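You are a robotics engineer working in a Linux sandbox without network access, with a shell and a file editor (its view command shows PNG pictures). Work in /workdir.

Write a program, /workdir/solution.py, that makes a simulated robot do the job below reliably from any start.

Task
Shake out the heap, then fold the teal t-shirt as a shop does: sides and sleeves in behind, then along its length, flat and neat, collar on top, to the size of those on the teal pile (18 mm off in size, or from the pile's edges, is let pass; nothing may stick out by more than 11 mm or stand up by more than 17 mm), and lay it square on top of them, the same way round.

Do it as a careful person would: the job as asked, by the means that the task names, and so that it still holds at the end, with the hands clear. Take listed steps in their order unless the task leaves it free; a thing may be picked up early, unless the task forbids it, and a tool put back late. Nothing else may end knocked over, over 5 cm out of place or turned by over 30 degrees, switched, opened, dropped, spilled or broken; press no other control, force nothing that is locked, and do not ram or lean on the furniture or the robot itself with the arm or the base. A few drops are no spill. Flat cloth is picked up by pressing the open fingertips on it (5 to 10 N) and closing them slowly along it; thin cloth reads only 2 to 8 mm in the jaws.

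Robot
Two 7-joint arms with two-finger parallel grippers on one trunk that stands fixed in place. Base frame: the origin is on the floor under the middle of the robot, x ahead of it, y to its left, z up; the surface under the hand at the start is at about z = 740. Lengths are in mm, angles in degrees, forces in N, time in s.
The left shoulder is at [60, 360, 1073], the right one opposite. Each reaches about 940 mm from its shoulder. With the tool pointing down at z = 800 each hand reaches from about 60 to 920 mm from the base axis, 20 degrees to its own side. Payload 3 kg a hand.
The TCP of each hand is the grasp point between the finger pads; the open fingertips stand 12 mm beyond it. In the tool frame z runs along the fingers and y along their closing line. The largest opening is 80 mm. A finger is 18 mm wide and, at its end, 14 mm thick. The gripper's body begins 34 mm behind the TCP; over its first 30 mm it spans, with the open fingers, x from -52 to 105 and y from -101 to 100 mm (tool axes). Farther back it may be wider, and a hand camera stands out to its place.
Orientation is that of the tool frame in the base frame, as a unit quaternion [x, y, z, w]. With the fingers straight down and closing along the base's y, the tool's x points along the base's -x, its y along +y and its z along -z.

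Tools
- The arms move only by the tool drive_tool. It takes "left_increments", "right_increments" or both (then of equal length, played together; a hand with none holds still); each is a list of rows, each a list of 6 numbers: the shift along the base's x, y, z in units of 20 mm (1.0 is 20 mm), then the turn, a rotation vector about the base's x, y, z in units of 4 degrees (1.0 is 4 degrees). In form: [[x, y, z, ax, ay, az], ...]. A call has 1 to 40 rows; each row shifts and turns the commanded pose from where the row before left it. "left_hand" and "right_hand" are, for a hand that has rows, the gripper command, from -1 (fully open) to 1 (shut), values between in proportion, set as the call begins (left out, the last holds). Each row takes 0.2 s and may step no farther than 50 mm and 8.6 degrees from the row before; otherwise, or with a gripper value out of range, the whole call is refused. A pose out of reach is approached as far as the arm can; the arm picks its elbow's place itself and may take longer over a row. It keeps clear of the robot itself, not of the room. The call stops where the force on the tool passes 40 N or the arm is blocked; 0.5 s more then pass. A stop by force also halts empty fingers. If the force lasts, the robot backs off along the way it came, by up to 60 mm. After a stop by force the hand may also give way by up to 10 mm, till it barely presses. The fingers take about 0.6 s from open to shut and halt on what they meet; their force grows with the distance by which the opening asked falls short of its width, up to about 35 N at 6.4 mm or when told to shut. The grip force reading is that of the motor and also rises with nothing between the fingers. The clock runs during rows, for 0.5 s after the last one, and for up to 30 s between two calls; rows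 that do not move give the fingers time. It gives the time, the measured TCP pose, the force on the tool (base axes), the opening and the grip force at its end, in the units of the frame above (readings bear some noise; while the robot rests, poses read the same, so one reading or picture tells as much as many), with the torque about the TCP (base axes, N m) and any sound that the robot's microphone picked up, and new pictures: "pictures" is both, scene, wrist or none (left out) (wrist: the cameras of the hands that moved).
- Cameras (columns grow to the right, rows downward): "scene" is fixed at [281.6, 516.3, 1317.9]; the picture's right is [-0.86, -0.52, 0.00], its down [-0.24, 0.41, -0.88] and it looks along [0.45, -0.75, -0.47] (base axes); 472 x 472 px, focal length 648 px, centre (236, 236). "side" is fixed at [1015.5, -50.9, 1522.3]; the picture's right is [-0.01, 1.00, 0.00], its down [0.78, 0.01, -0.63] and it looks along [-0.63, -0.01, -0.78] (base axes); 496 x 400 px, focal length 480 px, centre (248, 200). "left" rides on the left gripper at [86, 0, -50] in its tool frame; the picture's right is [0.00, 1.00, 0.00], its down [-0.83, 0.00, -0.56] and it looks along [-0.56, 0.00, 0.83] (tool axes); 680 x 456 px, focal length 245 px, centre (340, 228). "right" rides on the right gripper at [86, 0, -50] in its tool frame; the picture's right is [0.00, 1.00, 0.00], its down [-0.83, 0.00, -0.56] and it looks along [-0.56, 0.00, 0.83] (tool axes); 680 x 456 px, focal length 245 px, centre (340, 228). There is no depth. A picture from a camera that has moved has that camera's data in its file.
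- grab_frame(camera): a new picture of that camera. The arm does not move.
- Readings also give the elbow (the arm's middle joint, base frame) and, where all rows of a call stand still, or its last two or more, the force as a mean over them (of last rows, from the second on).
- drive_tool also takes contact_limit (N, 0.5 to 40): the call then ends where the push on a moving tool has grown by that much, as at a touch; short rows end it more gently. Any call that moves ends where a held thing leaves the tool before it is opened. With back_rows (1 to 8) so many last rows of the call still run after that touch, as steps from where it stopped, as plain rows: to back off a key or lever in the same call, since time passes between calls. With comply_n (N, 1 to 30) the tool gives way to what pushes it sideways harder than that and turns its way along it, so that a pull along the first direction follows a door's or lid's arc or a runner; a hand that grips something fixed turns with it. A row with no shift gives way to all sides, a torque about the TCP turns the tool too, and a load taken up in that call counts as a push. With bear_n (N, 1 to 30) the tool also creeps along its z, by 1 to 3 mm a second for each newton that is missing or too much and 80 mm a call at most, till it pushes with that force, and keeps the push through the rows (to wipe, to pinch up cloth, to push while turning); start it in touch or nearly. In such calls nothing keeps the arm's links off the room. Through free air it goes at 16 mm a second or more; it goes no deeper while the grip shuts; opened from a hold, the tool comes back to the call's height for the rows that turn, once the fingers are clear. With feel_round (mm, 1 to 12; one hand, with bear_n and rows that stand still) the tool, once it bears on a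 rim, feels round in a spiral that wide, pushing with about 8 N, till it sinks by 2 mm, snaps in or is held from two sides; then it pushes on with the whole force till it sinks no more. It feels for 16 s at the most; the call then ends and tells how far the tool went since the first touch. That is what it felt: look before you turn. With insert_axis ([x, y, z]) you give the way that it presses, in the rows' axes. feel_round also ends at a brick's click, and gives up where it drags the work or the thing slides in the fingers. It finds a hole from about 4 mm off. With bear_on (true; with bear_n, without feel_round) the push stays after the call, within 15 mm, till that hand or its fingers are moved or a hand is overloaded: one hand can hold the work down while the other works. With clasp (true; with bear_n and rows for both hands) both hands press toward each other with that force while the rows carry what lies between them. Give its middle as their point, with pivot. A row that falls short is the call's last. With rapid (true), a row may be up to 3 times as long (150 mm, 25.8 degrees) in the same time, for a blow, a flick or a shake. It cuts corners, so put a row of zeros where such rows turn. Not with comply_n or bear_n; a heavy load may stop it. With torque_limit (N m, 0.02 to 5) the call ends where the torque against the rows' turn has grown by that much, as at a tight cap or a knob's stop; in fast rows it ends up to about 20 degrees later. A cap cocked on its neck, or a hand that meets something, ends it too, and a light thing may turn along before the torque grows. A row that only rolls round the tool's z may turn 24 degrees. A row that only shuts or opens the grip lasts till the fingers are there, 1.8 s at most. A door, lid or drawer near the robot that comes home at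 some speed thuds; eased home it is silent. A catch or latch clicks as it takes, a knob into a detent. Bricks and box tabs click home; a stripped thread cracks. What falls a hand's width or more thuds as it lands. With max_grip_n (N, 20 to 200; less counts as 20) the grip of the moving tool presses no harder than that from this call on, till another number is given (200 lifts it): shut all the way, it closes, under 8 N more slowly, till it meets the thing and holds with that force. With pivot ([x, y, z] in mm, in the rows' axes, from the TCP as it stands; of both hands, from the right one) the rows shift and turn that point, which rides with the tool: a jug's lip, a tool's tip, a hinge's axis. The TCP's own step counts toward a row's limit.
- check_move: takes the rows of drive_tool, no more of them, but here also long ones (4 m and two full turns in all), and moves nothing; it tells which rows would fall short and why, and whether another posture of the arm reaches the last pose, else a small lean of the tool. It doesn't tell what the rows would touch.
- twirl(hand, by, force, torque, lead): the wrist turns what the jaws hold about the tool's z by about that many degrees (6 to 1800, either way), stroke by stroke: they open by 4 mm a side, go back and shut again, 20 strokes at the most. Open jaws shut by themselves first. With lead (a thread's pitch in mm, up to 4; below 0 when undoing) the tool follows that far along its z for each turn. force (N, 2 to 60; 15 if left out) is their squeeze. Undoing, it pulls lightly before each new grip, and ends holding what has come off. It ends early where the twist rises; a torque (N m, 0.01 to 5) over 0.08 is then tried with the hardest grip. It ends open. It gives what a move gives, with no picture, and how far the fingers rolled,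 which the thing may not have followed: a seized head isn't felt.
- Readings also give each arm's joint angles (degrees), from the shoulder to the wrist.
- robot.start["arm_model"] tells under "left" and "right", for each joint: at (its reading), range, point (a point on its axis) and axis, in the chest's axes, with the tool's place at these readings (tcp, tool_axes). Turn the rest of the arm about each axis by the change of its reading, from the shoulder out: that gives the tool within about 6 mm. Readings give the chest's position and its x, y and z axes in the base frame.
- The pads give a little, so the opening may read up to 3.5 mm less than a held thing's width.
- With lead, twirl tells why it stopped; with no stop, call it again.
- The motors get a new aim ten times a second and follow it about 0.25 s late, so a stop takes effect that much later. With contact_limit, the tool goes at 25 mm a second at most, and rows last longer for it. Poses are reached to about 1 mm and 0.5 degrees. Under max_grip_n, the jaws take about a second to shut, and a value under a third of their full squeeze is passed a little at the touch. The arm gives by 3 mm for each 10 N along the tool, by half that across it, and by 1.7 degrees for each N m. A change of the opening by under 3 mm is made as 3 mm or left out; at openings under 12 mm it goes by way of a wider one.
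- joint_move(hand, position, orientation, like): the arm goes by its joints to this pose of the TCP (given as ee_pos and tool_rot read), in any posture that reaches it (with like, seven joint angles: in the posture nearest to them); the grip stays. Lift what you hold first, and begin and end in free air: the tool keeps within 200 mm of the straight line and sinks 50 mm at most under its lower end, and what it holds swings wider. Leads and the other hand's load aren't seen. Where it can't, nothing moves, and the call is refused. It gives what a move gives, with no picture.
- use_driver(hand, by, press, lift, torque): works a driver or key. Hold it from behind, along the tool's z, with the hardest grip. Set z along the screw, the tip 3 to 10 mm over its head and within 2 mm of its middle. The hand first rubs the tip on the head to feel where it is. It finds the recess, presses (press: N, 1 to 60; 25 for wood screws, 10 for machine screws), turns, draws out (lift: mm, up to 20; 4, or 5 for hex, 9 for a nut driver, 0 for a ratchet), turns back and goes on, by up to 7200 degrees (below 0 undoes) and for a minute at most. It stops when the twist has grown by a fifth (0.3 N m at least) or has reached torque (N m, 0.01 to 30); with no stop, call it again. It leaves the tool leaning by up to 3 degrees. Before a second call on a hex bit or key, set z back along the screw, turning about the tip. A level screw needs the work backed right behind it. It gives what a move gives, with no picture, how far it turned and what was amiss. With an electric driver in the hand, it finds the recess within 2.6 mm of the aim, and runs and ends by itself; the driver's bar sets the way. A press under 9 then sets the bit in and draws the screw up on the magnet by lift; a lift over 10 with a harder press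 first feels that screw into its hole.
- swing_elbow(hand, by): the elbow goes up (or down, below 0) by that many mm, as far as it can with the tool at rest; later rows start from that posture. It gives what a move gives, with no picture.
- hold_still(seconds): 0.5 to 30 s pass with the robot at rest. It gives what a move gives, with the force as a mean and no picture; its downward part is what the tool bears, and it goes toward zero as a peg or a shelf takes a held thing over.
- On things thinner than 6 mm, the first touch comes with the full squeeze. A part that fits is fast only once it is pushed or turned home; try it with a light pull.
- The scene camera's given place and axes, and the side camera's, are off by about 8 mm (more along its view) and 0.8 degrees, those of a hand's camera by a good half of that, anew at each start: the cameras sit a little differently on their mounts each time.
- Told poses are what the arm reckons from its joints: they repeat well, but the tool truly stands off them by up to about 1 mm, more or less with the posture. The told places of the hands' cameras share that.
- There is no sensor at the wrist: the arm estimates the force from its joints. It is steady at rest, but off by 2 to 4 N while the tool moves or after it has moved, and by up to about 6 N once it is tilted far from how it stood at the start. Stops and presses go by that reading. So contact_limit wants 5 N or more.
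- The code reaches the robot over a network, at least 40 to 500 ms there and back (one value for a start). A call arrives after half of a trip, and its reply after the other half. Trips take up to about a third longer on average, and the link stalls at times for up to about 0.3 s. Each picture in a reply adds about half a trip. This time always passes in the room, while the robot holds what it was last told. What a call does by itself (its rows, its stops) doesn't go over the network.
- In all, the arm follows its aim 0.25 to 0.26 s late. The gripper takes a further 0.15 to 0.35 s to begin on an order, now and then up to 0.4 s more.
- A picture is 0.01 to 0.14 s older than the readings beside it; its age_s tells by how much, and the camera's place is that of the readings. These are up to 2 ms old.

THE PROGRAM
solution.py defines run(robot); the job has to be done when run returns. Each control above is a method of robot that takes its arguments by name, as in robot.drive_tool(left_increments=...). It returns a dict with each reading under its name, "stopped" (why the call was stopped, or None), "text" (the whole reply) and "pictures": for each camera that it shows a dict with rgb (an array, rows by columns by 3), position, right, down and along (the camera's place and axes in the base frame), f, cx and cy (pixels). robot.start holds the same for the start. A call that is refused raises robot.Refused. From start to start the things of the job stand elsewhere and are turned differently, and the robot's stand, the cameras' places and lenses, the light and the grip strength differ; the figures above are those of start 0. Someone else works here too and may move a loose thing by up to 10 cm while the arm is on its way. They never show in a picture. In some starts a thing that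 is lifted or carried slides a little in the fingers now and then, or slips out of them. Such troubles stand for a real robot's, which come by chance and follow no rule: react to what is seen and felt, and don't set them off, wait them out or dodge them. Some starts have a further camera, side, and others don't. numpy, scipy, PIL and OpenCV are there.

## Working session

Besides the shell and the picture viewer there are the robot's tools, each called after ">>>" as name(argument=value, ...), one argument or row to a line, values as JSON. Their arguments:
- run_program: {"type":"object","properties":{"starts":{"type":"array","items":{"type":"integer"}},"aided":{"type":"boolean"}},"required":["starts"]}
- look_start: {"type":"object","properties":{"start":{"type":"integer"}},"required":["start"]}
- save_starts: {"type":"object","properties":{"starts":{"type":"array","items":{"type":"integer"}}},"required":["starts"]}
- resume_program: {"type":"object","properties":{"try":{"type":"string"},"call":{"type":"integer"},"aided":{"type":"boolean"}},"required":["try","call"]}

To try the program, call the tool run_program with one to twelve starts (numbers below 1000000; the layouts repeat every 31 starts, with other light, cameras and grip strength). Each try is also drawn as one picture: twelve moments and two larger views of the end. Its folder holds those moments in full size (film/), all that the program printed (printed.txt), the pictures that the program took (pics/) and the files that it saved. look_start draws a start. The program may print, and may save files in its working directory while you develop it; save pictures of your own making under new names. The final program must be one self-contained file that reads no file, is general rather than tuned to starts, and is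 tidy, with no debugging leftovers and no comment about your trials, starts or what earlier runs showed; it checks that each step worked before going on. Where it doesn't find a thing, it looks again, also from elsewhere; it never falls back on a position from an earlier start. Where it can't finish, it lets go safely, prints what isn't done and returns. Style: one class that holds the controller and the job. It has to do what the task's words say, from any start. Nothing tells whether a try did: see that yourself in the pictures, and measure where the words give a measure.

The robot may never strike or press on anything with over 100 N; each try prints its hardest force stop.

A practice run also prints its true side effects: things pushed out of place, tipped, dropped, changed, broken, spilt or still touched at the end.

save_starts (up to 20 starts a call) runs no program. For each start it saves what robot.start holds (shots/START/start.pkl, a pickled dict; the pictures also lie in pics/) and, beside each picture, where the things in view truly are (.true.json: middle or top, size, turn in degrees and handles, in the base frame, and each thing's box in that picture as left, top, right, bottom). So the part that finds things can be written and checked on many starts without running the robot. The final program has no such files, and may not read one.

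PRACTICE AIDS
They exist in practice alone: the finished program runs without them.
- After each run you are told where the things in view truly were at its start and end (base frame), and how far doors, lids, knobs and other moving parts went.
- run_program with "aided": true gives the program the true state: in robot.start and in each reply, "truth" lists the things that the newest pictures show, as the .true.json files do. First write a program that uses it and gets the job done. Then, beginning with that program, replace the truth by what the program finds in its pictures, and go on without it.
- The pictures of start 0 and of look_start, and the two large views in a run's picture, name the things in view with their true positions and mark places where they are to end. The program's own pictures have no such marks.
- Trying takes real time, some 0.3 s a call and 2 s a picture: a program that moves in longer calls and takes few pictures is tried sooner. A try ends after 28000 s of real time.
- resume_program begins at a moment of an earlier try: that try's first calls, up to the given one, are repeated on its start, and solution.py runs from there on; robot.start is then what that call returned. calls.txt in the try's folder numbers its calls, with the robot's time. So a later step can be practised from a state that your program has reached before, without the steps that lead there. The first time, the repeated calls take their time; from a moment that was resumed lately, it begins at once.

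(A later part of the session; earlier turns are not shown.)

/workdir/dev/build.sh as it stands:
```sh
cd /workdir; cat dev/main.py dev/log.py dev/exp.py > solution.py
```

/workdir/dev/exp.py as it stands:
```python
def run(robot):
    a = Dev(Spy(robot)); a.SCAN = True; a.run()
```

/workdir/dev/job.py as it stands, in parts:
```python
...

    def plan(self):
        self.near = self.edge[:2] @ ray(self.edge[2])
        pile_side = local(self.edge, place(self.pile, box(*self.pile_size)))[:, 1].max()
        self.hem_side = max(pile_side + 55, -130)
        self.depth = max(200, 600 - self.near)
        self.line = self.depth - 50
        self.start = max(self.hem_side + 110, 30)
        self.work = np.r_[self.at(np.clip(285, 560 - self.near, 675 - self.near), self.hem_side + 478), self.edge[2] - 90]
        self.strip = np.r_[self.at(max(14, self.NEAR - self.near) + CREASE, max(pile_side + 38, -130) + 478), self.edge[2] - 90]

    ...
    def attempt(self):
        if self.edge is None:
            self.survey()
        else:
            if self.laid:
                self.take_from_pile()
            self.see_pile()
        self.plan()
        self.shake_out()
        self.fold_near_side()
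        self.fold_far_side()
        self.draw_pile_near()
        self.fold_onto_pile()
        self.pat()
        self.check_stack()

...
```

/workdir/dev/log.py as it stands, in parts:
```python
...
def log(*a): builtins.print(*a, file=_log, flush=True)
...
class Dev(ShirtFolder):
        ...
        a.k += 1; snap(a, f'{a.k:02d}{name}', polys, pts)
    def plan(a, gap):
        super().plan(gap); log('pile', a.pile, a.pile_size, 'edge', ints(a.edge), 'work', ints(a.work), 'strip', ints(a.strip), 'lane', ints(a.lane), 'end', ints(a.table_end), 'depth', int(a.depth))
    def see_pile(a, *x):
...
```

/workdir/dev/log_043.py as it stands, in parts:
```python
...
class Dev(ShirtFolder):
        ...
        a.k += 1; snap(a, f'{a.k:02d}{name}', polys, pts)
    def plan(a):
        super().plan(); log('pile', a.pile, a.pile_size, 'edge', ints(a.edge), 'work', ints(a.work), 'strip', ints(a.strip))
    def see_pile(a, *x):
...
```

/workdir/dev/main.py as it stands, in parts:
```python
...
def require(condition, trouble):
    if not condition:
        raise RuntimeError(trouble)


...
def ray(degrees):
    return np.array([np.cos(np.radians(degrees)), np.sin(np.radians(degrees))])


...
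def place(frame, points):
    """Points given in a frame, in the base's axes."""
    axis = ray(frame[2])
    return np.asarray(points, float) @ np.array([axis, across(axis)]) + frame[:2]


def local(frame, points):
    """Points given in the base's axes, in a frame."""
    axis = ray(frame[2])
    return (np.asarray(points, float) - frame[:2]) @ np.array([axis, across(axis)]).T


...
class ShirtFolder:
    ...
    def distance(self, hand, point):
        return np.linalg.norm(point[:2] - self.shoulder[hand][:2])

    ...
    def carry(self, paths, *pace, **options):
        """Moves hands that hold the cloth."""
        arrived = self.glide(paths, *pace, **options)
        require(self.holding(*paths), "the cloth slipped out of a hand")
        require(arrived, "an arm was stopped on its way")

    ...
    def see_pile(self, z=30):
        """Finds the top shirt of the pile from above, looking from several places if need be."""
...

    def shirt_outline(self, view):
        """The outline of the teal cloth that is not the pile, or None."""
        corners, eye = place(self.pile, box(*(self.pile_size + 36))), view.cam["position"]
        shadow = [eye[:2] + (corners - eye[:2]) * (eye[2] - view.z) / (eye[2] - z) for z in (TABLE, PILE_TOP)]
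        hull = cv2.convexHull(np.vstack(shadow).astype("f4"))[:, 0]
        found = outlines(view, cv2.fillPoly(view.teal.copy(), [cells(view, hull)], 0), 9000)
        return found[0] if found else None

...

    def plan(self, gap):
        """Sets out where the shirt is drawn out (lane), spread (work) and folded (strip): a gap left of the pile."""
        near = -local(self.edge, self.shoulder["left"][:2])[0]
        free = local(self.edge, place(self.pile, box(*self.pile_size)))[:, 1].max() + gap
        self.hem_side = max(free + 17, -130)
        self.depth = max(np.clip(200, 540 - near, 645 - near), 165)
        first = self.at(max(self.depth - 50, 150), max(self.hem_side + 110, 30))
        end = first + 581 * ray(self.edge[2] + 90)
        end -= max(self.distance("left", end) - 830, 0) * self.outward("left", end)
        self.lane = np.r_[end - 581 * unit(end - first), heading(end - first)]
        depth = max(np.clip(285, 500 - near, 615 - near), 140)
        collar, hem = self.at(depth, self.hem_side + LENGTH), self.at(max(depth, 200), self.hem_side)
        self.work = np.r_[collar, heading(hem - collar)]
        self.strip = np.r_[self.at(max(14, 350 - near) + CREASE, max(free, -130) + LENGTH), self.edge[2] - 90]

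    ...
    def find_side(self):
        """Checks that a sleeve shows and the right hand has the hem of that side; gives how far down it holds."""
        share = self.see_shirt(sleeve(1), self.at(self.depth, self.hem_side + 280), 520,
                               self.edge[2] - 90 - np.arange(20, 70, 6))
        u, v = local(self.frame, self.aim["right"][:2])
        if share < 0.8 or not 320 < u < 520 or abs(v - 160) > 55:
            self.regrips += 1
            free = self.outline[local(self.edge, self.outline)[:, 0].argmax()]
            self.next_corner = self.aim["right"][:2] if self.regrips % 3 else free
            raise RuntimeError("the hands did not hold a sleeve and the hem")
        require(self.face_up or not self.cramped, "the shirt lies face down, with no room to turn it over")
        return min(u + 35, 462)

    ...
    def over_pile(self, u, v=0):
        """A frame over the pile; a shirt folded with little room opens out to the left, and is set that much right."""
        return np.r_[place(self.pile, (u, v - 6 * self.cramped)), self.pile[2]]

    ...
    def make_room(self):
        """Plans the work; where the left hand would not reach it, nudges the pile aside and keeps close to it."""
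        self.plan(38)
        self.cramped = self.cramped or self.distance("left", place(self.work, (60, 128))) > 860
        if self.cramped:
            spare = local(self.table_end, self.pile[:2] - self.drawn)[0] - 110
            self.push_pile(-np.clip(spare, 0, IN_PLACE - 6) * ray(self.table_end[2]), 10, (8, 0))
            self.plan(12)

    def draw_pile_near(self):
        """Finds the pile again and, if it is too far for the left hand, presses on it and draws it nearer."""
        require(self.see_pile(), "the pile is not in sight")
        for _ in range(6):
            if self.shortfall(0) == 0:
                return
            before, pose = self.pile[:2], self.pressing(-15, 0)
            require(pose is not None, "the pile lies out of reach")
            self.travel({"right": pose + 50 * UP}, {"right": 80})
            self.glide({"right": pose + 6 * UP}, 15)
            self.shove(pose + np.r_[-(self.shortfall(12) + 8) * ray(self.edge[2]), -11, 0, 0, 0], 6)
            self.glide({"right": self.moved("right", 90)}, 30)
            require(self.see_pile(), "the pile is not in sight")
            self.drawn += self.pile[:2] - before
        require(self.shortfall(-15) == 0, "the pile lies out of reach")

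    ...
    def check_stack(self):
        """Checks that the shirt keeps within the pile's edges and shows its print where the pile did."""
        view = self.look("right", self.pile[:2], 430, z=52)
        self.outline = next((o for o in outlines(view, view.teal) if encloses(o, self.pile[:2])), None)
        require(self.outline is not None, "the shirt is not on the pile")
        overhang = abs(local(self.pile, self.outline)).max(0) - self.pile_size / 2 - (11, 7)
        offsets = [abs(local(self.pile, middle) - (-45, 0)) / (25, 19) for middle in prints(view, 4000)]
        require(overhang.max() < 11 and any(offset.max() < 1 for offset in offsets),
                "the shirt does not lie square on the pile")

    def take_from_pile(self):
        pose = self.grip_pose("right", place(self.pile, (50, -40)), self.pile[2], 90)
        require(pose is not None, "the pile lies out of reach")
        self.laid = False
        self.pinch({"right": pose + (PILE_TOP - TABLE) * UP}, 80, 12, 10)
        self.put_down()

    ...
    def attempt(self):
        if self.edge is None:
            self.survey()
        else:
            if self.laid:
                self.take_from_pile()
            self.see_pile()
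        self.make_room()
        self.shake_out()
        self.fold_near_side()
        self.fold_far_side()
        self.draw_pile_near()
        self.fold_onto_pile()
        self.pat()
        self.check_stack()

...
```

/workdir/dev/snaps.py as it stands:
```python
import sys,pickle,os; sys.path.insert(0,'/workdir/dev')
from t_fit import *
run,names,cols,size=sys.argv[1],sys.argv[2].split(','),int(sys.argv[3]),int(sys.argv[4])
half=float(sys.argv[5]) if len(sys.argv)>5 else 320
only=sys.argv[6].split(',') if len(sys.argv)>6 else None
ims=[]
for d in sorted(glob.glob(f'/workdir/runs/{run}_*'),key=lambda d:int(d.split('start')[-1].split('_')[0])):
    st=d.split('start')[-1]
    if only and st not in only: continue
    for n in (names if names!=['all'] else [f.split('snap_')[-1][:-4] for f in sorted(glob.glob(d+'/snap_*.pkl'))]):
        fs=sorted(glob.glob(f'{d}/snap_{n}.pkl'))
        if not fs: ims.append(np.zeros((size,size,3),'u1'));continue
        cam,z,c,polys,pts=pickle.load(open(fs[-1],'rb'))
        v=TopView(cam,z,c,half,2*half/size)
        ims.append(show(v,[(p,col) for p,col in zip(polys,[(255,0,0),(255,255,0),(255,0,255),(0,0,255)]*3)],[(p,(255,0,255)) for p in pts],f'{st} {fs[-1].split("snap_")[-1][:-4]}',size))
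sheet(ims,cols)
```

>>> run_program(
  starts=[131,193,255,100,69,184,246,91,60,263,272,274],
  aided=true,
)

```text
start 131: the program ran to its end; ended at 227 s after 90 calls; force stops 0; side effects: none; picture: runs/053_start131/film.png
truly, at the start (base frame, mm): teal t-shirt middle [707.0, -8.0, 770.0], its own corners (two of the hem, then the upper outer ends) [[645.0, 42.0, 742.0], [685.0, -30.0, 745.0], [661.0, -82.0, 741.0], [693.0, 96.0, 741.0]], the middle of its top edge [787.0, -71.0, 749.0], 18% lying open; folded teal t-shirt middle [526.0, -219.0, 771.0], turned -138.0 degrees; folded teal t-shirt middle [533.0, -225.0, 750.0], turned -140.0 degrees
truly, at the end (base frame, mm): teal t-shirt middle [478.0, -241.0, 792.0], its own corners (two of the hem, then the upper outer ends) [[602.0, -322.0, 783.0], [517.0, -357.0, 787.0], [536.0, -241.0, 795.0], [496.0, -291.0, 789.0]], the middle of its top edge [535.0, -337.0, 797.0], 28% lying open; folded teal t-shirt middle [493.0, -243.0, 771.0], turned -141.0 degrees; folded teal t-shirt middle [498.0, -253.0, 750.0], turned -145.0 degrees

start 193: the program ran to its end; ended at 883 s after 388 calls; force stops 3, the hardest at 40 N; side effects: class pile was pushed out of place; picture: runs/053_start193/film.png
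truly, at the start (base frame, mm): teal t-shirt middle [707.0, -8.0, 770.0], its own corners (two of the hem, then the upper outer ends) [[645.0, 42.0, 742.0], [685.0, -30.0, 745.0], [661.0, -82.0, 741.0], [693.0, 96.0, 741.0]], the middle of its top edge [787.0, -71.0, 749.0], 18% lying open; folded teal t-shirt middle [526.0, -219.0, 771.0], turned -138.0 degrees; folded teal t-shirt middle [533.0, -225.0, 750.0], turned -140.0 degrees
truly, at the end (base frame, mm): teal t-shirt middle [677.0, 135.0, 741.0], its own corners (two of the hem, then the upper outer ends) [[407.0, 9.0, 710.0], [696.0, 57.0, 742.0], [742.0, 320.0, 766.0], [759.0, -95.0, 750.0]], the middle of its top edge [872.0, 154.0, 742.0], 63% lying open; folded teal t-shirt middle [489.0, -264.0, 771.0], turned -134.0 degrees; folded teal t-shirt middle [498.0, -266.0, 750.0], turned -139.0 degrees
Setback: the shirt does not lie square on the pile.
Setback: the shirt did not fall open.
Setback: the hands did not hold a sleeve and the hem.
Setback: a pinch came up empty.
Setback: the shirt did not fall open.
Setback: the hands did not hold a sleeve and the hem.
Setback: the hands did not hold a sleeve and the hem.
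Setback: the hands did not hold a sleeve and the hem.
Setback: an arm was stopped on its way.
Setback: the shirt does not lie flat.
Setback: the hands did not hold a sleeve and the hem.
Setback: the hands did not hold a sleeve and the hem.
Setback: the hands did not hold a sleeve and the hem.
Setback: the shirt lies face down, with no room to turn it over.
Not done: the shirt does not lie folded on the pile.

start 255: the program ran to its end; ended at 929 s after 400 calls; force stops 0; side effects: none; picture: runs/053_start255/film.png
truly, at the start (base frame, mm): teal t-shirt middle [707.0, -8.0, 770.0], its own corners (two of the hem, then the upper outer ends) [[645.0, 42.0, 742.0], [685.0, -30.0, 745.0], [661.0, -82.0, 741.0], [693.0, 96.0, 741.0]], the middle of its top edge [787.0, -71.0, 749.0], 18% lying open; folded teal t-shirt middle [526.0, -219.0, 771.0], turned -138.0 degrees; folded teal t-shirt middle [533.0, -225.0, 750.0], turned -140.0 degrees
truly, at the end (base frame, mm): teal t-shirt middle [681.0, 89.0, 749.0], its own corners (two of the hem, then the upper outer ends) [[785.0, 366.0, 757.0], [814.0, 60.0, 746.0], [455.0, -39.0, 746.0], [884.0, 6.0, 741.0]], the middle of its top edge [609.0, -74.0, 742.0], 52% lying open; folded teal t-shirt middle [492.0, -246.0, 771.0], turned -140.0 degrees; folded teal t-shirt middle [496.0, -254.0, 750.0], turned -144.0 degrees
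Setback: the shirt does not lie square on the pile.
Setback: the shirt did not fall open.
Setback: the shirt did not fall open.
Setback: the shirt did not fall open.
Setback: the shirt does not lie flat.
Setback: the hands did not hold a sleeve and the hem.
Setback: the hands did not hold a sleeve and the hem.
Setback: the hands did not hold a sleeve and the hem.
Setback: the hands did not hold a sleeve and the hem.
Setback: the hands did not hold a sleeve and the hem.
Setback: the hands did not hold a sleeve and the hem.
Setback: the hands did not hold a sleeve and the hem.
Setback: the hands did not hold a sleeve and the hem.
Setback: the hands did not hold a sleeve and the hem.
Not done: the shirt does not lie folded on the pile.

start 100: the program ran to its end; ended at 237 s after 91 calls; force stops 1, the hardest at 40 N; side effects: none; picture: runs/053_start100/film.png
truly, at the start (base frame, mm): teal t-shirt middle [707.0, -8.0, 770.0], its own corners (two of the hem, then the upper outer ends) [[645.0, 42.0, 742.0], [685.0, -30.0, 745.0], [661.0, -81.0, 741.0], [693.0, 96.0, 741.0]], the middle of its top edge [787.0, -71.0, 749.0], 18% lying open; folded teal t-shirt middle [526.0, -219.0, 771.0], turned -138.0 degrees; folded teal t-shirt middle [533.0, -225.0, 750.0], turned -140.0 degrees
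truly, at the end (base frame, mm): teal t-shirt middle [484.0, -237.0, 793.0], its own corners (two of the hem, then the upper outer ends) [[594.0, -327.0, 788.0], [521.0, -356.0, 794.0], [529.0, -250.0, 793.0], [483.0, -278.0, 787.0]], the middle of its top edge [552.0, -323.0, 798.0], 27% lying open; folded teal t-shirt middle [494.0, -241.0, 771.0], turned -141.0 degrees; folded teal t-shirt middle [498.0, -250.0, 750.0], turned -144.0 degrees

start 69: the program ran to its end; ended at 247 s after 90 calls; force stops 0; side effects: none; picture: runs/053_start69/film.png
truly, at the start (base frame, mm): teal t-shirt middle [707.0, -8.0, 770.0], its own corners (two of the hem, then the upper outer ends) [[645.0, 42.0, 742.0], [685.0, -30.0, 745.0], [661.0, -82.0, 741.0], [693.0, 96.0, 741.0]], the middle of its top edge [787.0, -71.0, 749.0], 18% lying open; folded teal t-shirt middle [526.0, -219.0, 771.0], turned -138.0 degrees; folded teal t-shirt middle [533.0, -225.0, 750.0], turned -140.0 degrees
truly, at the end (base frame, mm): teal t-shirt middle [482.0, -240.0, 793.0], its own corners (two of the hem, then the upper outer ends) [[578.0, -322.0, 782.0], [517.0, -371.0, 794.0], [522.0, -269.0, 798.0], [496.0, -282.0, 787.0]], the middle of its top edge [545.0, -331.0, 796.0], 28% lying open; folded teal t-shirt middle [494.0, -241.0, 771.0], turned -141.0 degrees; folded teal t-shirt middle [498.0, -251.0, 750.0], turned -145.0 degrees

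start 184: the program ran to its end; ended at 207 s after 90 calls; force stops 0; side effects: none; picture: runs/053_start184/film.png
truly, at the start (base frame, mm): teal t-shirt middle [687.0, 64.0, 770.0], its own corners (two of the hem, then the upper outer ends) [[649.0, 135.0, 742.0], [658.0, 52.0, 745.0], [616.0, 14.0, 741.0], [714.0, 165.0, 741.0]], the middle of its top edge [736.0, -25.0, 749.0], 18% lying open; folded teal t-shirt middle [557.0, -167.0, 771.0], turned -140.0 degrees; folded teal t-shirt middle [562.0, -175.0, 750.0], turned -143.0 degrees
truly, at the end (base frame, mm): teal t-shirt middle [507.0, -187.0, 793.0], its own corners (two of the hem, then the upper outer ends) [[583.0, -283.0, 786.0], [524.0, -294.0, 791.0], [545.0, -208.0, 801.0], [501.0, -224.0, 795.0]], the middle of its top edge [568.0, -286.0, 791.0], 28% lying open; folded teal t-shirt middle [524.0, -190.0, 771.0], turned -144.0 degrees; folded teal t-shirt middle [527.0, -200.0, 750.0], turned -146.0 degrees

start 246: the program ran to its end; ended at 204 s after 91 calls; force stops 1, the hardest at 40 N; side effects: none; picture: runs/053_start246/film.png
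truly, at the start (base frame, mm): teal t-shirt middle [687.0, 64.0, 770.0], its own corners (two of the hem, then the upper outer ends) [[649.0, 135.0, 742.0], [658.0, 53.0, 745.0], [616.0, 15.0, 741.0], [714.0, 165.0, 741.0]], the middle of its top edge [736.0, -25.0, 749.0], 18% lying open; folded teal t-shirt middle [557.0, -167.0, 771.0], turned -140.0 degrees; folded teal t-shirt middle [562.0, -174.0, 750.0], turned -143.0 degrees
truly, at the end (base frame, mm): teal t-shirt middle [509.0, -182.0, 794.0], its own corners (two of the hem, then the upper outer ends) [[606.0, -286.0, 782.0], [524.0, -275.0, 792.0], [553.0, -232.0, 802.0], [522.0, -198.0, 794.0]], the middle of its top edge [579.0, -275.0, 788.0], 27% lying open; folded teal t-shirt middle [523.0, -189.0, 771.0], turned -144.0 degrees; folded teal t-shirt middle [527.0, -199.0, 750.0], turned -146.0 degrees

start 91: the program ran to its end; ended at 241 s after 91 calls; force stops 1, the hardest at 40 N; side effects: none; picture: runs/053_start91/film.png
truly, at the start (base frame, mm): teal t-shirt middle [687.0, 64.0, 770.0], its own corners (two of the hem, then the upper outer ends) [[649.0, 135.0, 742.0], [658.0, 52.0, 745.0], [616.0, 14.0, 741.0], [714.0, 165.0, 741.0]], the middle of its top edge [736.0, -25.0, 749.0], 18% lying open; folded teal t-shirt middle [557.0, -167.0, 771.0], turned -140.0 degrees; folded teal t-shirt middle [562.0, -175.0, 750.0], turned -143.0 degrees
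truly, at the end (base frame, mm): teal t-shirt middle [511.0, -184.0, 793.0], its own corners (two of the hem, then the upper outer ends) [[638.0, -270.0, 784.0], [489.0, -304.0, 788.0], [580.0, -212.0, 796.0], [508.0, -228.0, 787.0]], the middle of its top edge [573.0, -283.0, 785.0], 28% lying open; folded teal t-shirt middle [524.0, -187.0, 771.0], turned -143.0 degrees; folded teal t-shirt middle [527.0, -198.0, 750.0], turned -146.0 degrees

start 60: the program ran to its end; ended at 212 s after 91 calls; force stops 1, the hardest at 40 N; side effects: none; picture: runs/053_start60/film.png
truly, at the start (base frame, mm): teal t-shirt middle [687.0, 64.0, 770.0], its own corners (two of the hem, then the upper outer ends) [[649.0, 135.0, 742.0], [658.0, 52.0, 745.0], [616.0, 14.0, 741.0], [714.0, 165.0, 741.0]], the middle of its top edge [736.0, -25.0, 749.0], 18% lying open; folded teal t-shirt middle [557.0, -167.0, 771.0], turned -140.0 degrees; folded teal t-shirt middle [562.0, -175.0, 750.0], turned -143.0 degrees
truly, at the end (base frame, mm): teal t-shirt middle [514.0, -189.0, 792.0], its own corners (two of the hem, then the upper outer ends) [[624.0, -277.0, 785.0], [531.0, -290.0, 791.0], [534.0, -249.0, 796.0], [528.0, -239.0, 787.0]], the middle of its top edge [577.0, -287.0, 789.0], 28% lying open; folded teal t-shirt middle [525.0, -189.0, 771.0], turned -144.0 degrees; folded teal t-shirt middle [528.0, -199.0, 750.0], turned -147.0 degrees

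start 263: the program ran to its end; ended at 206 s after 85 calls; force stops 0; side effects: none; picture: runs/053_start263/film.png
truly, at the start (base frame, mm): teal t-shirt middle [546.0, -63.0, 770.0], its own corners (two of the hem, then the upper outer ends) [[474.0, -29.0, 742.0], [530.0, -89.0, 745.0], [519.0, -145.0, 741.0], [508.0, 35.0, 741.0]], the middle of its top edge [639.0, -105.0, 749.0], 17% lying open; folded teal t-shirt middle [582.0, -354.0, 771.0], turned -91.0 degrees; folded teal t-shirt middle [591.0, -352.0, 750.0], turned -94.0 degrees
truly, at the end (base frame, mm): teal t-shirt middle [571.0, -356.0, 793.0], its own corners (two of the hem, then the upper outer ends) [[702.0, -298.0, 781.0], [690.0, -398.0, 792.0], [594.0, -322.0, 798.0], [613.0, -364.0, 794.0]], the middle of its top edge [691.0, -376.0, 793.0], 28% lying open; folded teal t-shirt middle [582.0, -354.0, 771.0], turned -91.0 degrees; folded teal t-shirt middle [591.0, -352.0, 750.0], turned -94.0 degrees

start 272: the program ran to its end; ended at 498 s after 210 calls; force stops 0; side effects: none; picture: runs/053_start272/film.png
truly, at the start (base frame, mm): teal t-shirt middle [628.0, 31.0, 770.0], its own corners (two of the hem, then the upper outer ends) [[560.0, 74.0, 742.0], [608.0, 7.0, 745.0], [590.0, -47.0, 741.0], [602.0, 133.0, 741.0]], the middle of its top edge [714.0, -22.0, 749.0], 18% lying open; folded teal t-shirt middle [637.0, -282.0, 771.0], turned -97.0 degrees; folded teal t-shirt middle [647.0, -285.0, 750.0], turned -100.0 degrees
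truly, at the end (base frame, mm): teal t-shirt middle [622.0, -282.0, 793.0], its own corners (two of the hem, then the upper outer ends) [[744.0, -280.0, 798.0], [750.0, -362.0, 786.0], [660.0, -233.0, 799.0], [658.0, -308.0, 786.0]], the middle of its top edge [735.0, -303.0, 801.0], 27% lying open; folded teal t-shirt middle [637.0, -282.0, 771.0], turned -97.0 degrees; folded teal t-shirt middle [647.0, -285.0, 750.0], turned -100.0 degrees
Setback: the hands did not hold a sleeve and the hem.
Setback: the hands did not hold a sleeve and the hem.
Setback: the hands did not hold a sleeve and the hem.
Setback: the hands did not hold a sleeve and the hem.
Setback: the hands did not hold a sleeve and the hem.

start 274: the program ran to its end; ended at 219 s after 88 calls; force stops 0; side effects: none; picture: runs/053_start274/film.png
truly, at the start (base frame, mm): teal t-shirt middle [544.0, 139.0, 770.0], its own corners (two of the hem, then the upper outer ends) [[477.0, 182.0, 742.0], [525.0, 115.0, 745.0], [507.0, 61.0, 741.0], [519.0, 241.0, 741.0]], the middle of its top edge [631.0, 85.0, 749.0], 18% lying open; folded teal t-shirt middle [482.0, -200.0, 771.0], turned -93.0 degrees; folded teal t-shirt middle [491.0, -200.0, 750.0], turned -96.0 degrees
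truly, at the end (base frame, mm): teal t-shirt middle [470.0, -197.0, 794.0], its own corners (two of the hem, then the upper outer ends) [[599.0, -153.0, 785.0], [536.0, -263.0, 784.0], [503.0, -176.0, 799.0], [519.0, -213.0, 799.0]], the middle of its top edge [586.0, -216.0, 786.0], 27% lying open; folded teal t-shirt middle [482.0, -200.0, 771.0], turned -93.0 degrees; folded teal t-shirt middle [491.0, -200.0, 750.0], turned -96.0 degrees
```

```bash
cd /workdir; for s in 131 193 255 100 69 184 246 91 60 263 272 274; do echo == $s; grep -h 'fit one\|fit two\|STACK\|TRUE\|widths' runs/053_start$s/log.txt | cut -c1-200; done; python3 dev/snaps.py 053 '*stack' 5 380 180; cp /tmp/m.png /tmp/m1.png;  python3 dev/snaps.py 053 all 9 210 330 255,272; cp /tmp/m.png /tmp/m2.png
```

```text
== 131
fit one 0.99 [848, 261, 225] True
fit two 1.0 [854, 258, 224] True
   widths -109/84 -109/87 -111/89 -114/93 -116/96 -116/99 -115/103 -114/106 -104/89 length 247 max 222
STACK [-124, -116] [123, 106] print [[-52, -15]]
   TRUE corners [-118, -105] [87, -117] [122, 75] [-113, 86] hem [128, 42] [107, -47] neck [101, -21] top 29.0 pile [([493, -243], -141.0), ([498, -253], -145.0)]
== 193
fit one 1.0 [848, 257, 226] True
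fit two 0.87 [851, 248, 224] True
   widths -112/93 -111/95 -115/98 -117/101 -119/103 -120/106 -122/107 -120/110 -86/103 length 242 max 232
STACK [-123, -122] [120, 110] print [[-56, 5]]
   TRUE corners [-108, -117] [118, -76] [109, 93] [-110, 92] hem [127, 68] [108, -78] neck [101, 10] top 31.0 pile [([494, -241], -141.0), ([498, -250], -144.0)]
== 255
fit one 1.0 [840, 258, 225] True
fit two 0.92 [843, 255, 224] True
   widths -108/96 -107/100 -110/105 -110/107 -111/111 -114/114 -114/116 -114/119 -109/112 length 244 max 234
STACK [-118, -115] [126, 120] print [[-41, 7]]
   TRUE corners [-108, -108] [88, -111] [89, 124] [-113, 92] hem [127, 29] [100, -79] neck [109, 16] top 30.0 pile [([493, -243], -141.0), ([497, -252], -144.0)]
== 100
fit one 0.99 [845, 264, 226] True
fit two 0.93 [853, 253, 224] True
   widths -101/93 -101/95 -105/97 -105/99 -107/102 -108/105 -108/107 -106/107 -87/93 length 246 max 216
STACK [-122, -108] [125, 108] print [[-52, -1]]
   TRUE corners [-118, -97] [115, -89] [129, 71] [-116, 94] hem [129, 31] [110, -45] neck [101, 0] top 29.0 pile [([494, -241], -141.0), ([498, -250], -144.0)]
== 69
fit one 1.0 [845, 259, 226] True
fit two 0.92 [857, 254, 224] True
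   widths -104/96 -104/97 -107/97 -110/100 -112/103 -109/107 -108/108 -106/110 -94/86 length 243 max 221
STACK [-121, -112] [123, 110] print [[-51, -7]]
   TRUE corners [-116, -102] [119, -97] [80, 111] [-109, 91] hem [116, 22] [121, -56] neck [104, -10] top 28.0 pile [([494, -241], -141.0), ([498, -251], -145.0)]
== 184
fit one 1.0 [851, 337, 224] True
fit two 0.95 [852, 336, 225] True
   widths -105/87 -110/94 -112/93 -114/94 -116/95 -117/96 -115/98 -113/100 -101/94 length 246 max 216
STACK [-124, -117] [122, 100] print [[-46, -10]]
   TRUE corners [-109, -104] [89, -110] [91, 99] [-104, 95] hem [109, 1] [86, -54] neck [104, -13] top 33.0 pile [([524, -190], -144.0), ([527, -200], -146.0)]
== 246
fit one 1.0 [854, 342, 226] True
fit two 0.95 [862, 337, 224] True
   widths -92/89 -100/95 -104/96 -108/97 -110/98 -113/99 -114/100 -114/100 -108/97 length 250 max 215
STACK [-130, -114] [121, 101] print [[-47, -2]]
   TRUE corners [-123, -86] [88, -110] [123, 51] [-109, 94] hem [126, 17] [71, -45] neck [102, 1] top 36.0 pile [([523, -189], -144.0), ([527, -199], -146.0)]
== 91
fit one 1.0 [864, 340, 224] True
fit two 0.95 [868, 338, 223] True
   widths -93/86 -99/88 -105/90 -110/93 -113/98 -116/101 -117/102 -117/101 -114/90 length 250 max 219
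STACK [-125, -117] [125, 102] print [[-50, -13]]
   TRUE corners [-117, -90] [90, -119] [128, 85] [-115, 88] hem [131, 52] [77, -91] neck [106, -10] top 33.0 pile [([524, -187], -143.0), ([527, -198], -146.0)]
== 60
fit one 1.0 [851, 347, 227] True
fit two 0.98 [858, 340, 225] True
   widths -96/88 -106/90 -111/91 -115/94 -115/99 -114/104 -114/108 -115/111 -103/104 length 250 max 226
STACK [-122, -115] [129, 111] print [[-43, -12]]
   TRUE corners [-104, -100] [87, -120] [127, 84] [-107, 88] hem [129, 34] [88, -50] neck [111, -10] top 33.0 pile [([525, -189], -144.0), ([528, -199], -147.0)]
== 263
fit one 1.0 [509, 347, 271] True
fit two 0.99 [508, 349, 270] True
   widths -108/92 -107/94 -106/95 -103/101 -103/105 -104/111 -104/112 -101/112 -97/102 length 242 max 220
STACK [-123, -108] [120, 112] print [[-49, -10]]
   TRUE corners [-115, 92] [-107, -108] [95, -93] [117, 95] hem [118, 64] [111, -37] neck [111, -15] top 31.0 pile [([582, -354], -91.0), ([591, -352], -94.0)]
== 272
fit one 1.0 [558, 351, 271] True
fit two 0.96 [562, 350, 270] True
   widths -104/99 -103/101 -102/100 -103/102 -103/104 -103/106 -103/108 -100/108 -96/89 length 240 max 211
STACK [-123, -104] [117, 108] print [[-49, -7]]
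   TRUE corners [-115, -103] [94, -97] [79, 107] [-112, 103] hem [106, 19] [124, -62] neck [100, -5] top 29.0 pile [([637, -282], -97.0), ([647, -285], -100.0)]
== 274
fit one 0.93 [513, 422, 270] True
fit two 0.96 [516, 421, 270] True
   widths -98/92 -100/99 -103/101 -103/103 -106/105 -108/109 -108/110 -107/109 -85/103 length 242 max 218
STACK [-124, -108] [119, 110] print [[-49, 6]]
   TRUE corners [-119, -95] [79, -104] [90, 111] [-106, 98] hem [114, 57] [61, -58] neck [107, -7] top 31.0 pile [([482, -200], -93.0), ([491, -200], -96.0)]
```

View /tmp/m1.png

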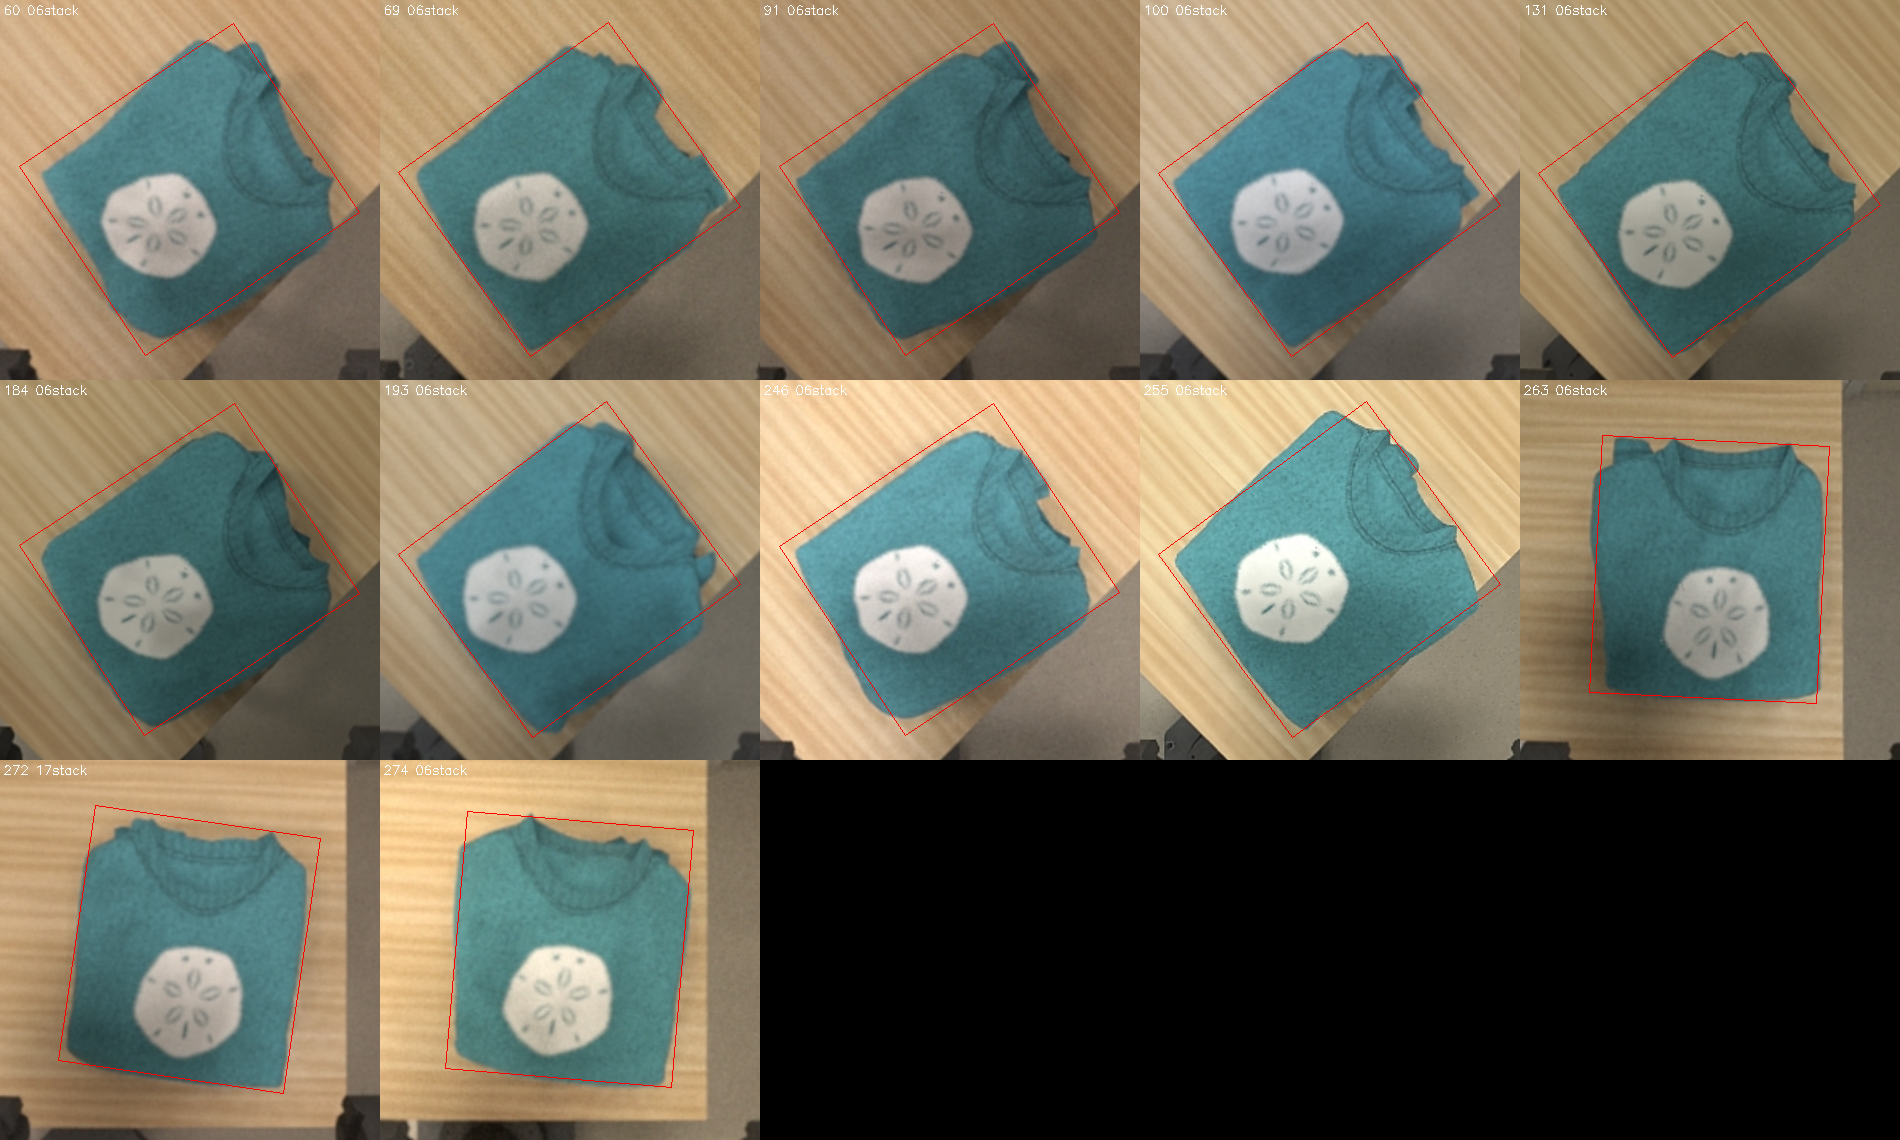

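View /tmp/m2.png

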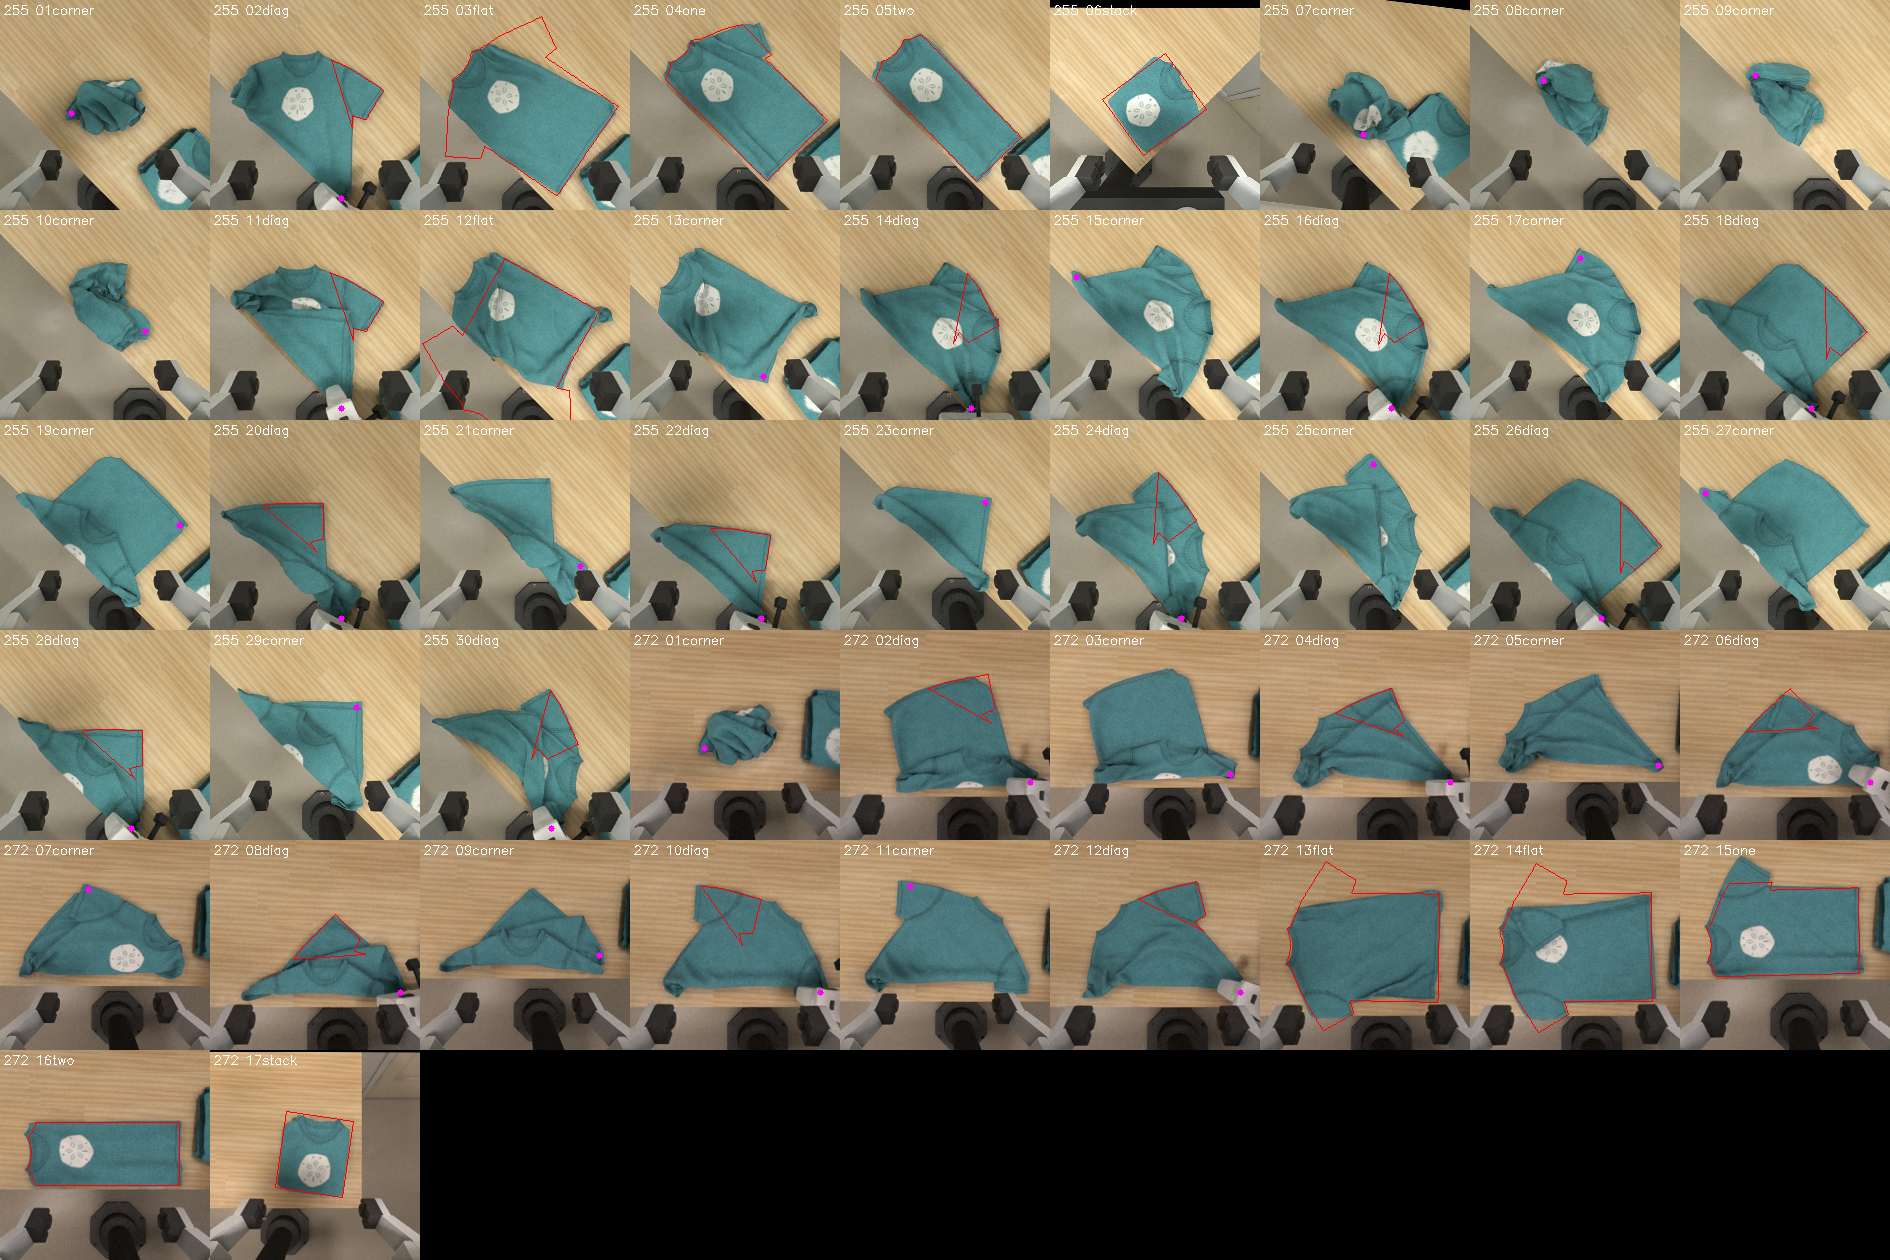

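```bash
cd /workdir; python3 - <<'E'
s=open('dev/main.py').read()
def rep(a,b):
    global s
    assert s.count(a)==1,(s.count(a),a)
    s=s.replace(a,b)
rep('v - 6 * self.cramped','v - 3 * self.cramped')
rep('''        require(overhang.max() < 11 and any(offset.max() < 1 for offset in offsets),
''','''        require(overhang.max() < (17 if self.cramped else 11) and any(offset.max() < 1 for offset in offsets),
''')
rep('''            self.regrips += 1
''','''            self.regrips += 1
            inward = max(205 - self.depth, 0) * ray(self.edge[2])
            self.carry({"right": self.aim["right"] + np.r_[inward, 0, 0, 0, 0]}, 15)
''')
rep('''    def plan(self, gap):
        """Sets out where the shirt is drawn out (lane), spread (work) and folded (strip): a gap left of the pile."""
''','''    def plan(self):
        """Sets out where the shirt is drawn out (lane), spread (work) and folded (strip), left of the pile."""
''')
rep('''[:, 1].max() + gap
''','''[:, 1].max() + (12 if self.cramped else 38)
''')
rep('''        self.plan(38)
        self.cramped = self.cramped or self.distance("left", place(self.work, (60, 128))) > 860
        if self.cramped:
            spare = local(self.table_end, self.pile[:2] - self.drawn)[0] - 110
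''','''        self.plan()
        if not self.cramped and self.distance("left", place(self.work, (60, 128))) > 860:
            self.cramped = True
            spare = local(self.table_end, self.pile[:2] - self.drawn)[0] - 110
''')
rep('''            self.plan(12)
''','''            self.plan()
''')
rep('''    def shirt_outline(self, view):
''','''    def see_pile_again(self):
        """Finds the pile anew. A small shift may be the robot's doing; a large one is someone else's."""
        before = self.pile[:2]
        found = self.see_pile()
        if np.linalg.norm(self.pile[:2] - before) < 35:
            self.drawn += self.pile[:2] - before
        return found

    def shirt_outline(self, view):
''')
rep('''        """Finds the pile again and, if it is too far for the left hand, presses on it and draws it nearer."""
        require(self.see_pile(), "the pile is not in sight")
''','''        """If the pile is too far for the left hand, presses on it and draws it nearer."""
        require(self.see_pile_again(), "the pile is not in sight")
''')
rep('''                self.take_from_pile()
            self.see_pile()
''','''                self.take_from_pile()
            self.see_pile_again()
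''')
open('dev/main.py','w').write(s)
l=open('dev/log.py').read()
l=l.replace("def plan(a, gap):\n        super().plan(gap);","def plan(a):\n        super().plan();")
open('dev/log.py','w').write(l)
E
awk 'length>120' dev/main.py; cp dev/main.py dev/main_054.py; sh dev/build.sh; timeout 500 python3 dev/dry.py 0 2>&1 | tail -5; tail -3 /tmp/dry_start0/log.txt; python3 -m pyflakes dev/main.py 2>&1 | head; ls runs/053_start263 runs/053_start263/pics; cat runs/053_start263/pics/$(ls runs/053_start263/pics | grep json | tail -1)
```

```text
   widths -92/91 -92/92 -91/91 -91/92 -91/92 -91/92 -91/92 -91/91 - length 207 max 184
STACK [-105, -92] [102, 93] print [[-38, 1]]
STATE 06stack 85
python3.13: No module named pyflakes
runs/053_start263:
calls.txt
film
film.png
log.txt
pics
printed.txt
scan_laid.pkl
scan_pat.pkl
snap_01corner.pkl
snap_02diag.pkl
snap_03flat.pkl
snap_04one.pkl
snap_05two.pkl
snap_06stack.pkl
solution.py
state_02diag.pkl
state_03flat.pkl
state_04one.pkl
state_05two.pkl
state_06stack.pkl
state_laid.pkl

runs/053_start263/pics:
000_left.json
000_left.png
000_right.json
000_right.png
000_scene.json
000_scene.png
000_side.json
000_side.png
001_left.json
001_left.png
001_right.json
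001_right.png
002_left.json
002_left.png
002_right.json
002_right.png
003_left.json
003_left.png
003_right.json
003_right.png
005_left.json
005_left.png
005_right.json
005_right.png
006_left.json
006_left.png
006_right.json
006_right.png
007_left.json
007_left.png
007_right.json
007_right.png
017_right.json
017_right.png
029_left.json
029_left.png
043_left.json
043_left.png
043_right.json
043_right.png
056_left.json
056_left.png
056_right.json
056_right.png
067_left.json
067_left.png
067_right.json
067_right.png
071_left.json
071_left.png
071_right.json
071_right.png
080_right.json
080_right.png
098_right.json
098_right.png
099_right.json
099_right.png
101_right.json
101_right.png
102_right.json
102_right.png
107_right.json
107_right.png
108_right.json
108_right.png
109_right.json
109_right.png
111_right.json
111_right.png
112_left.json
112_left.png
112_right.json
112_right.png
{"position": [550.1, -356.1, 1171.7], "right": [-0.0074, -1.0, 0.0023], "down": [-0.9999, 0.0074, 0.0064], "along": [-0.0064, -0.0022, -1.0], "f": 245.1, "cx": 340.0, "cy": 228.0, "age_s": 0.112}
```

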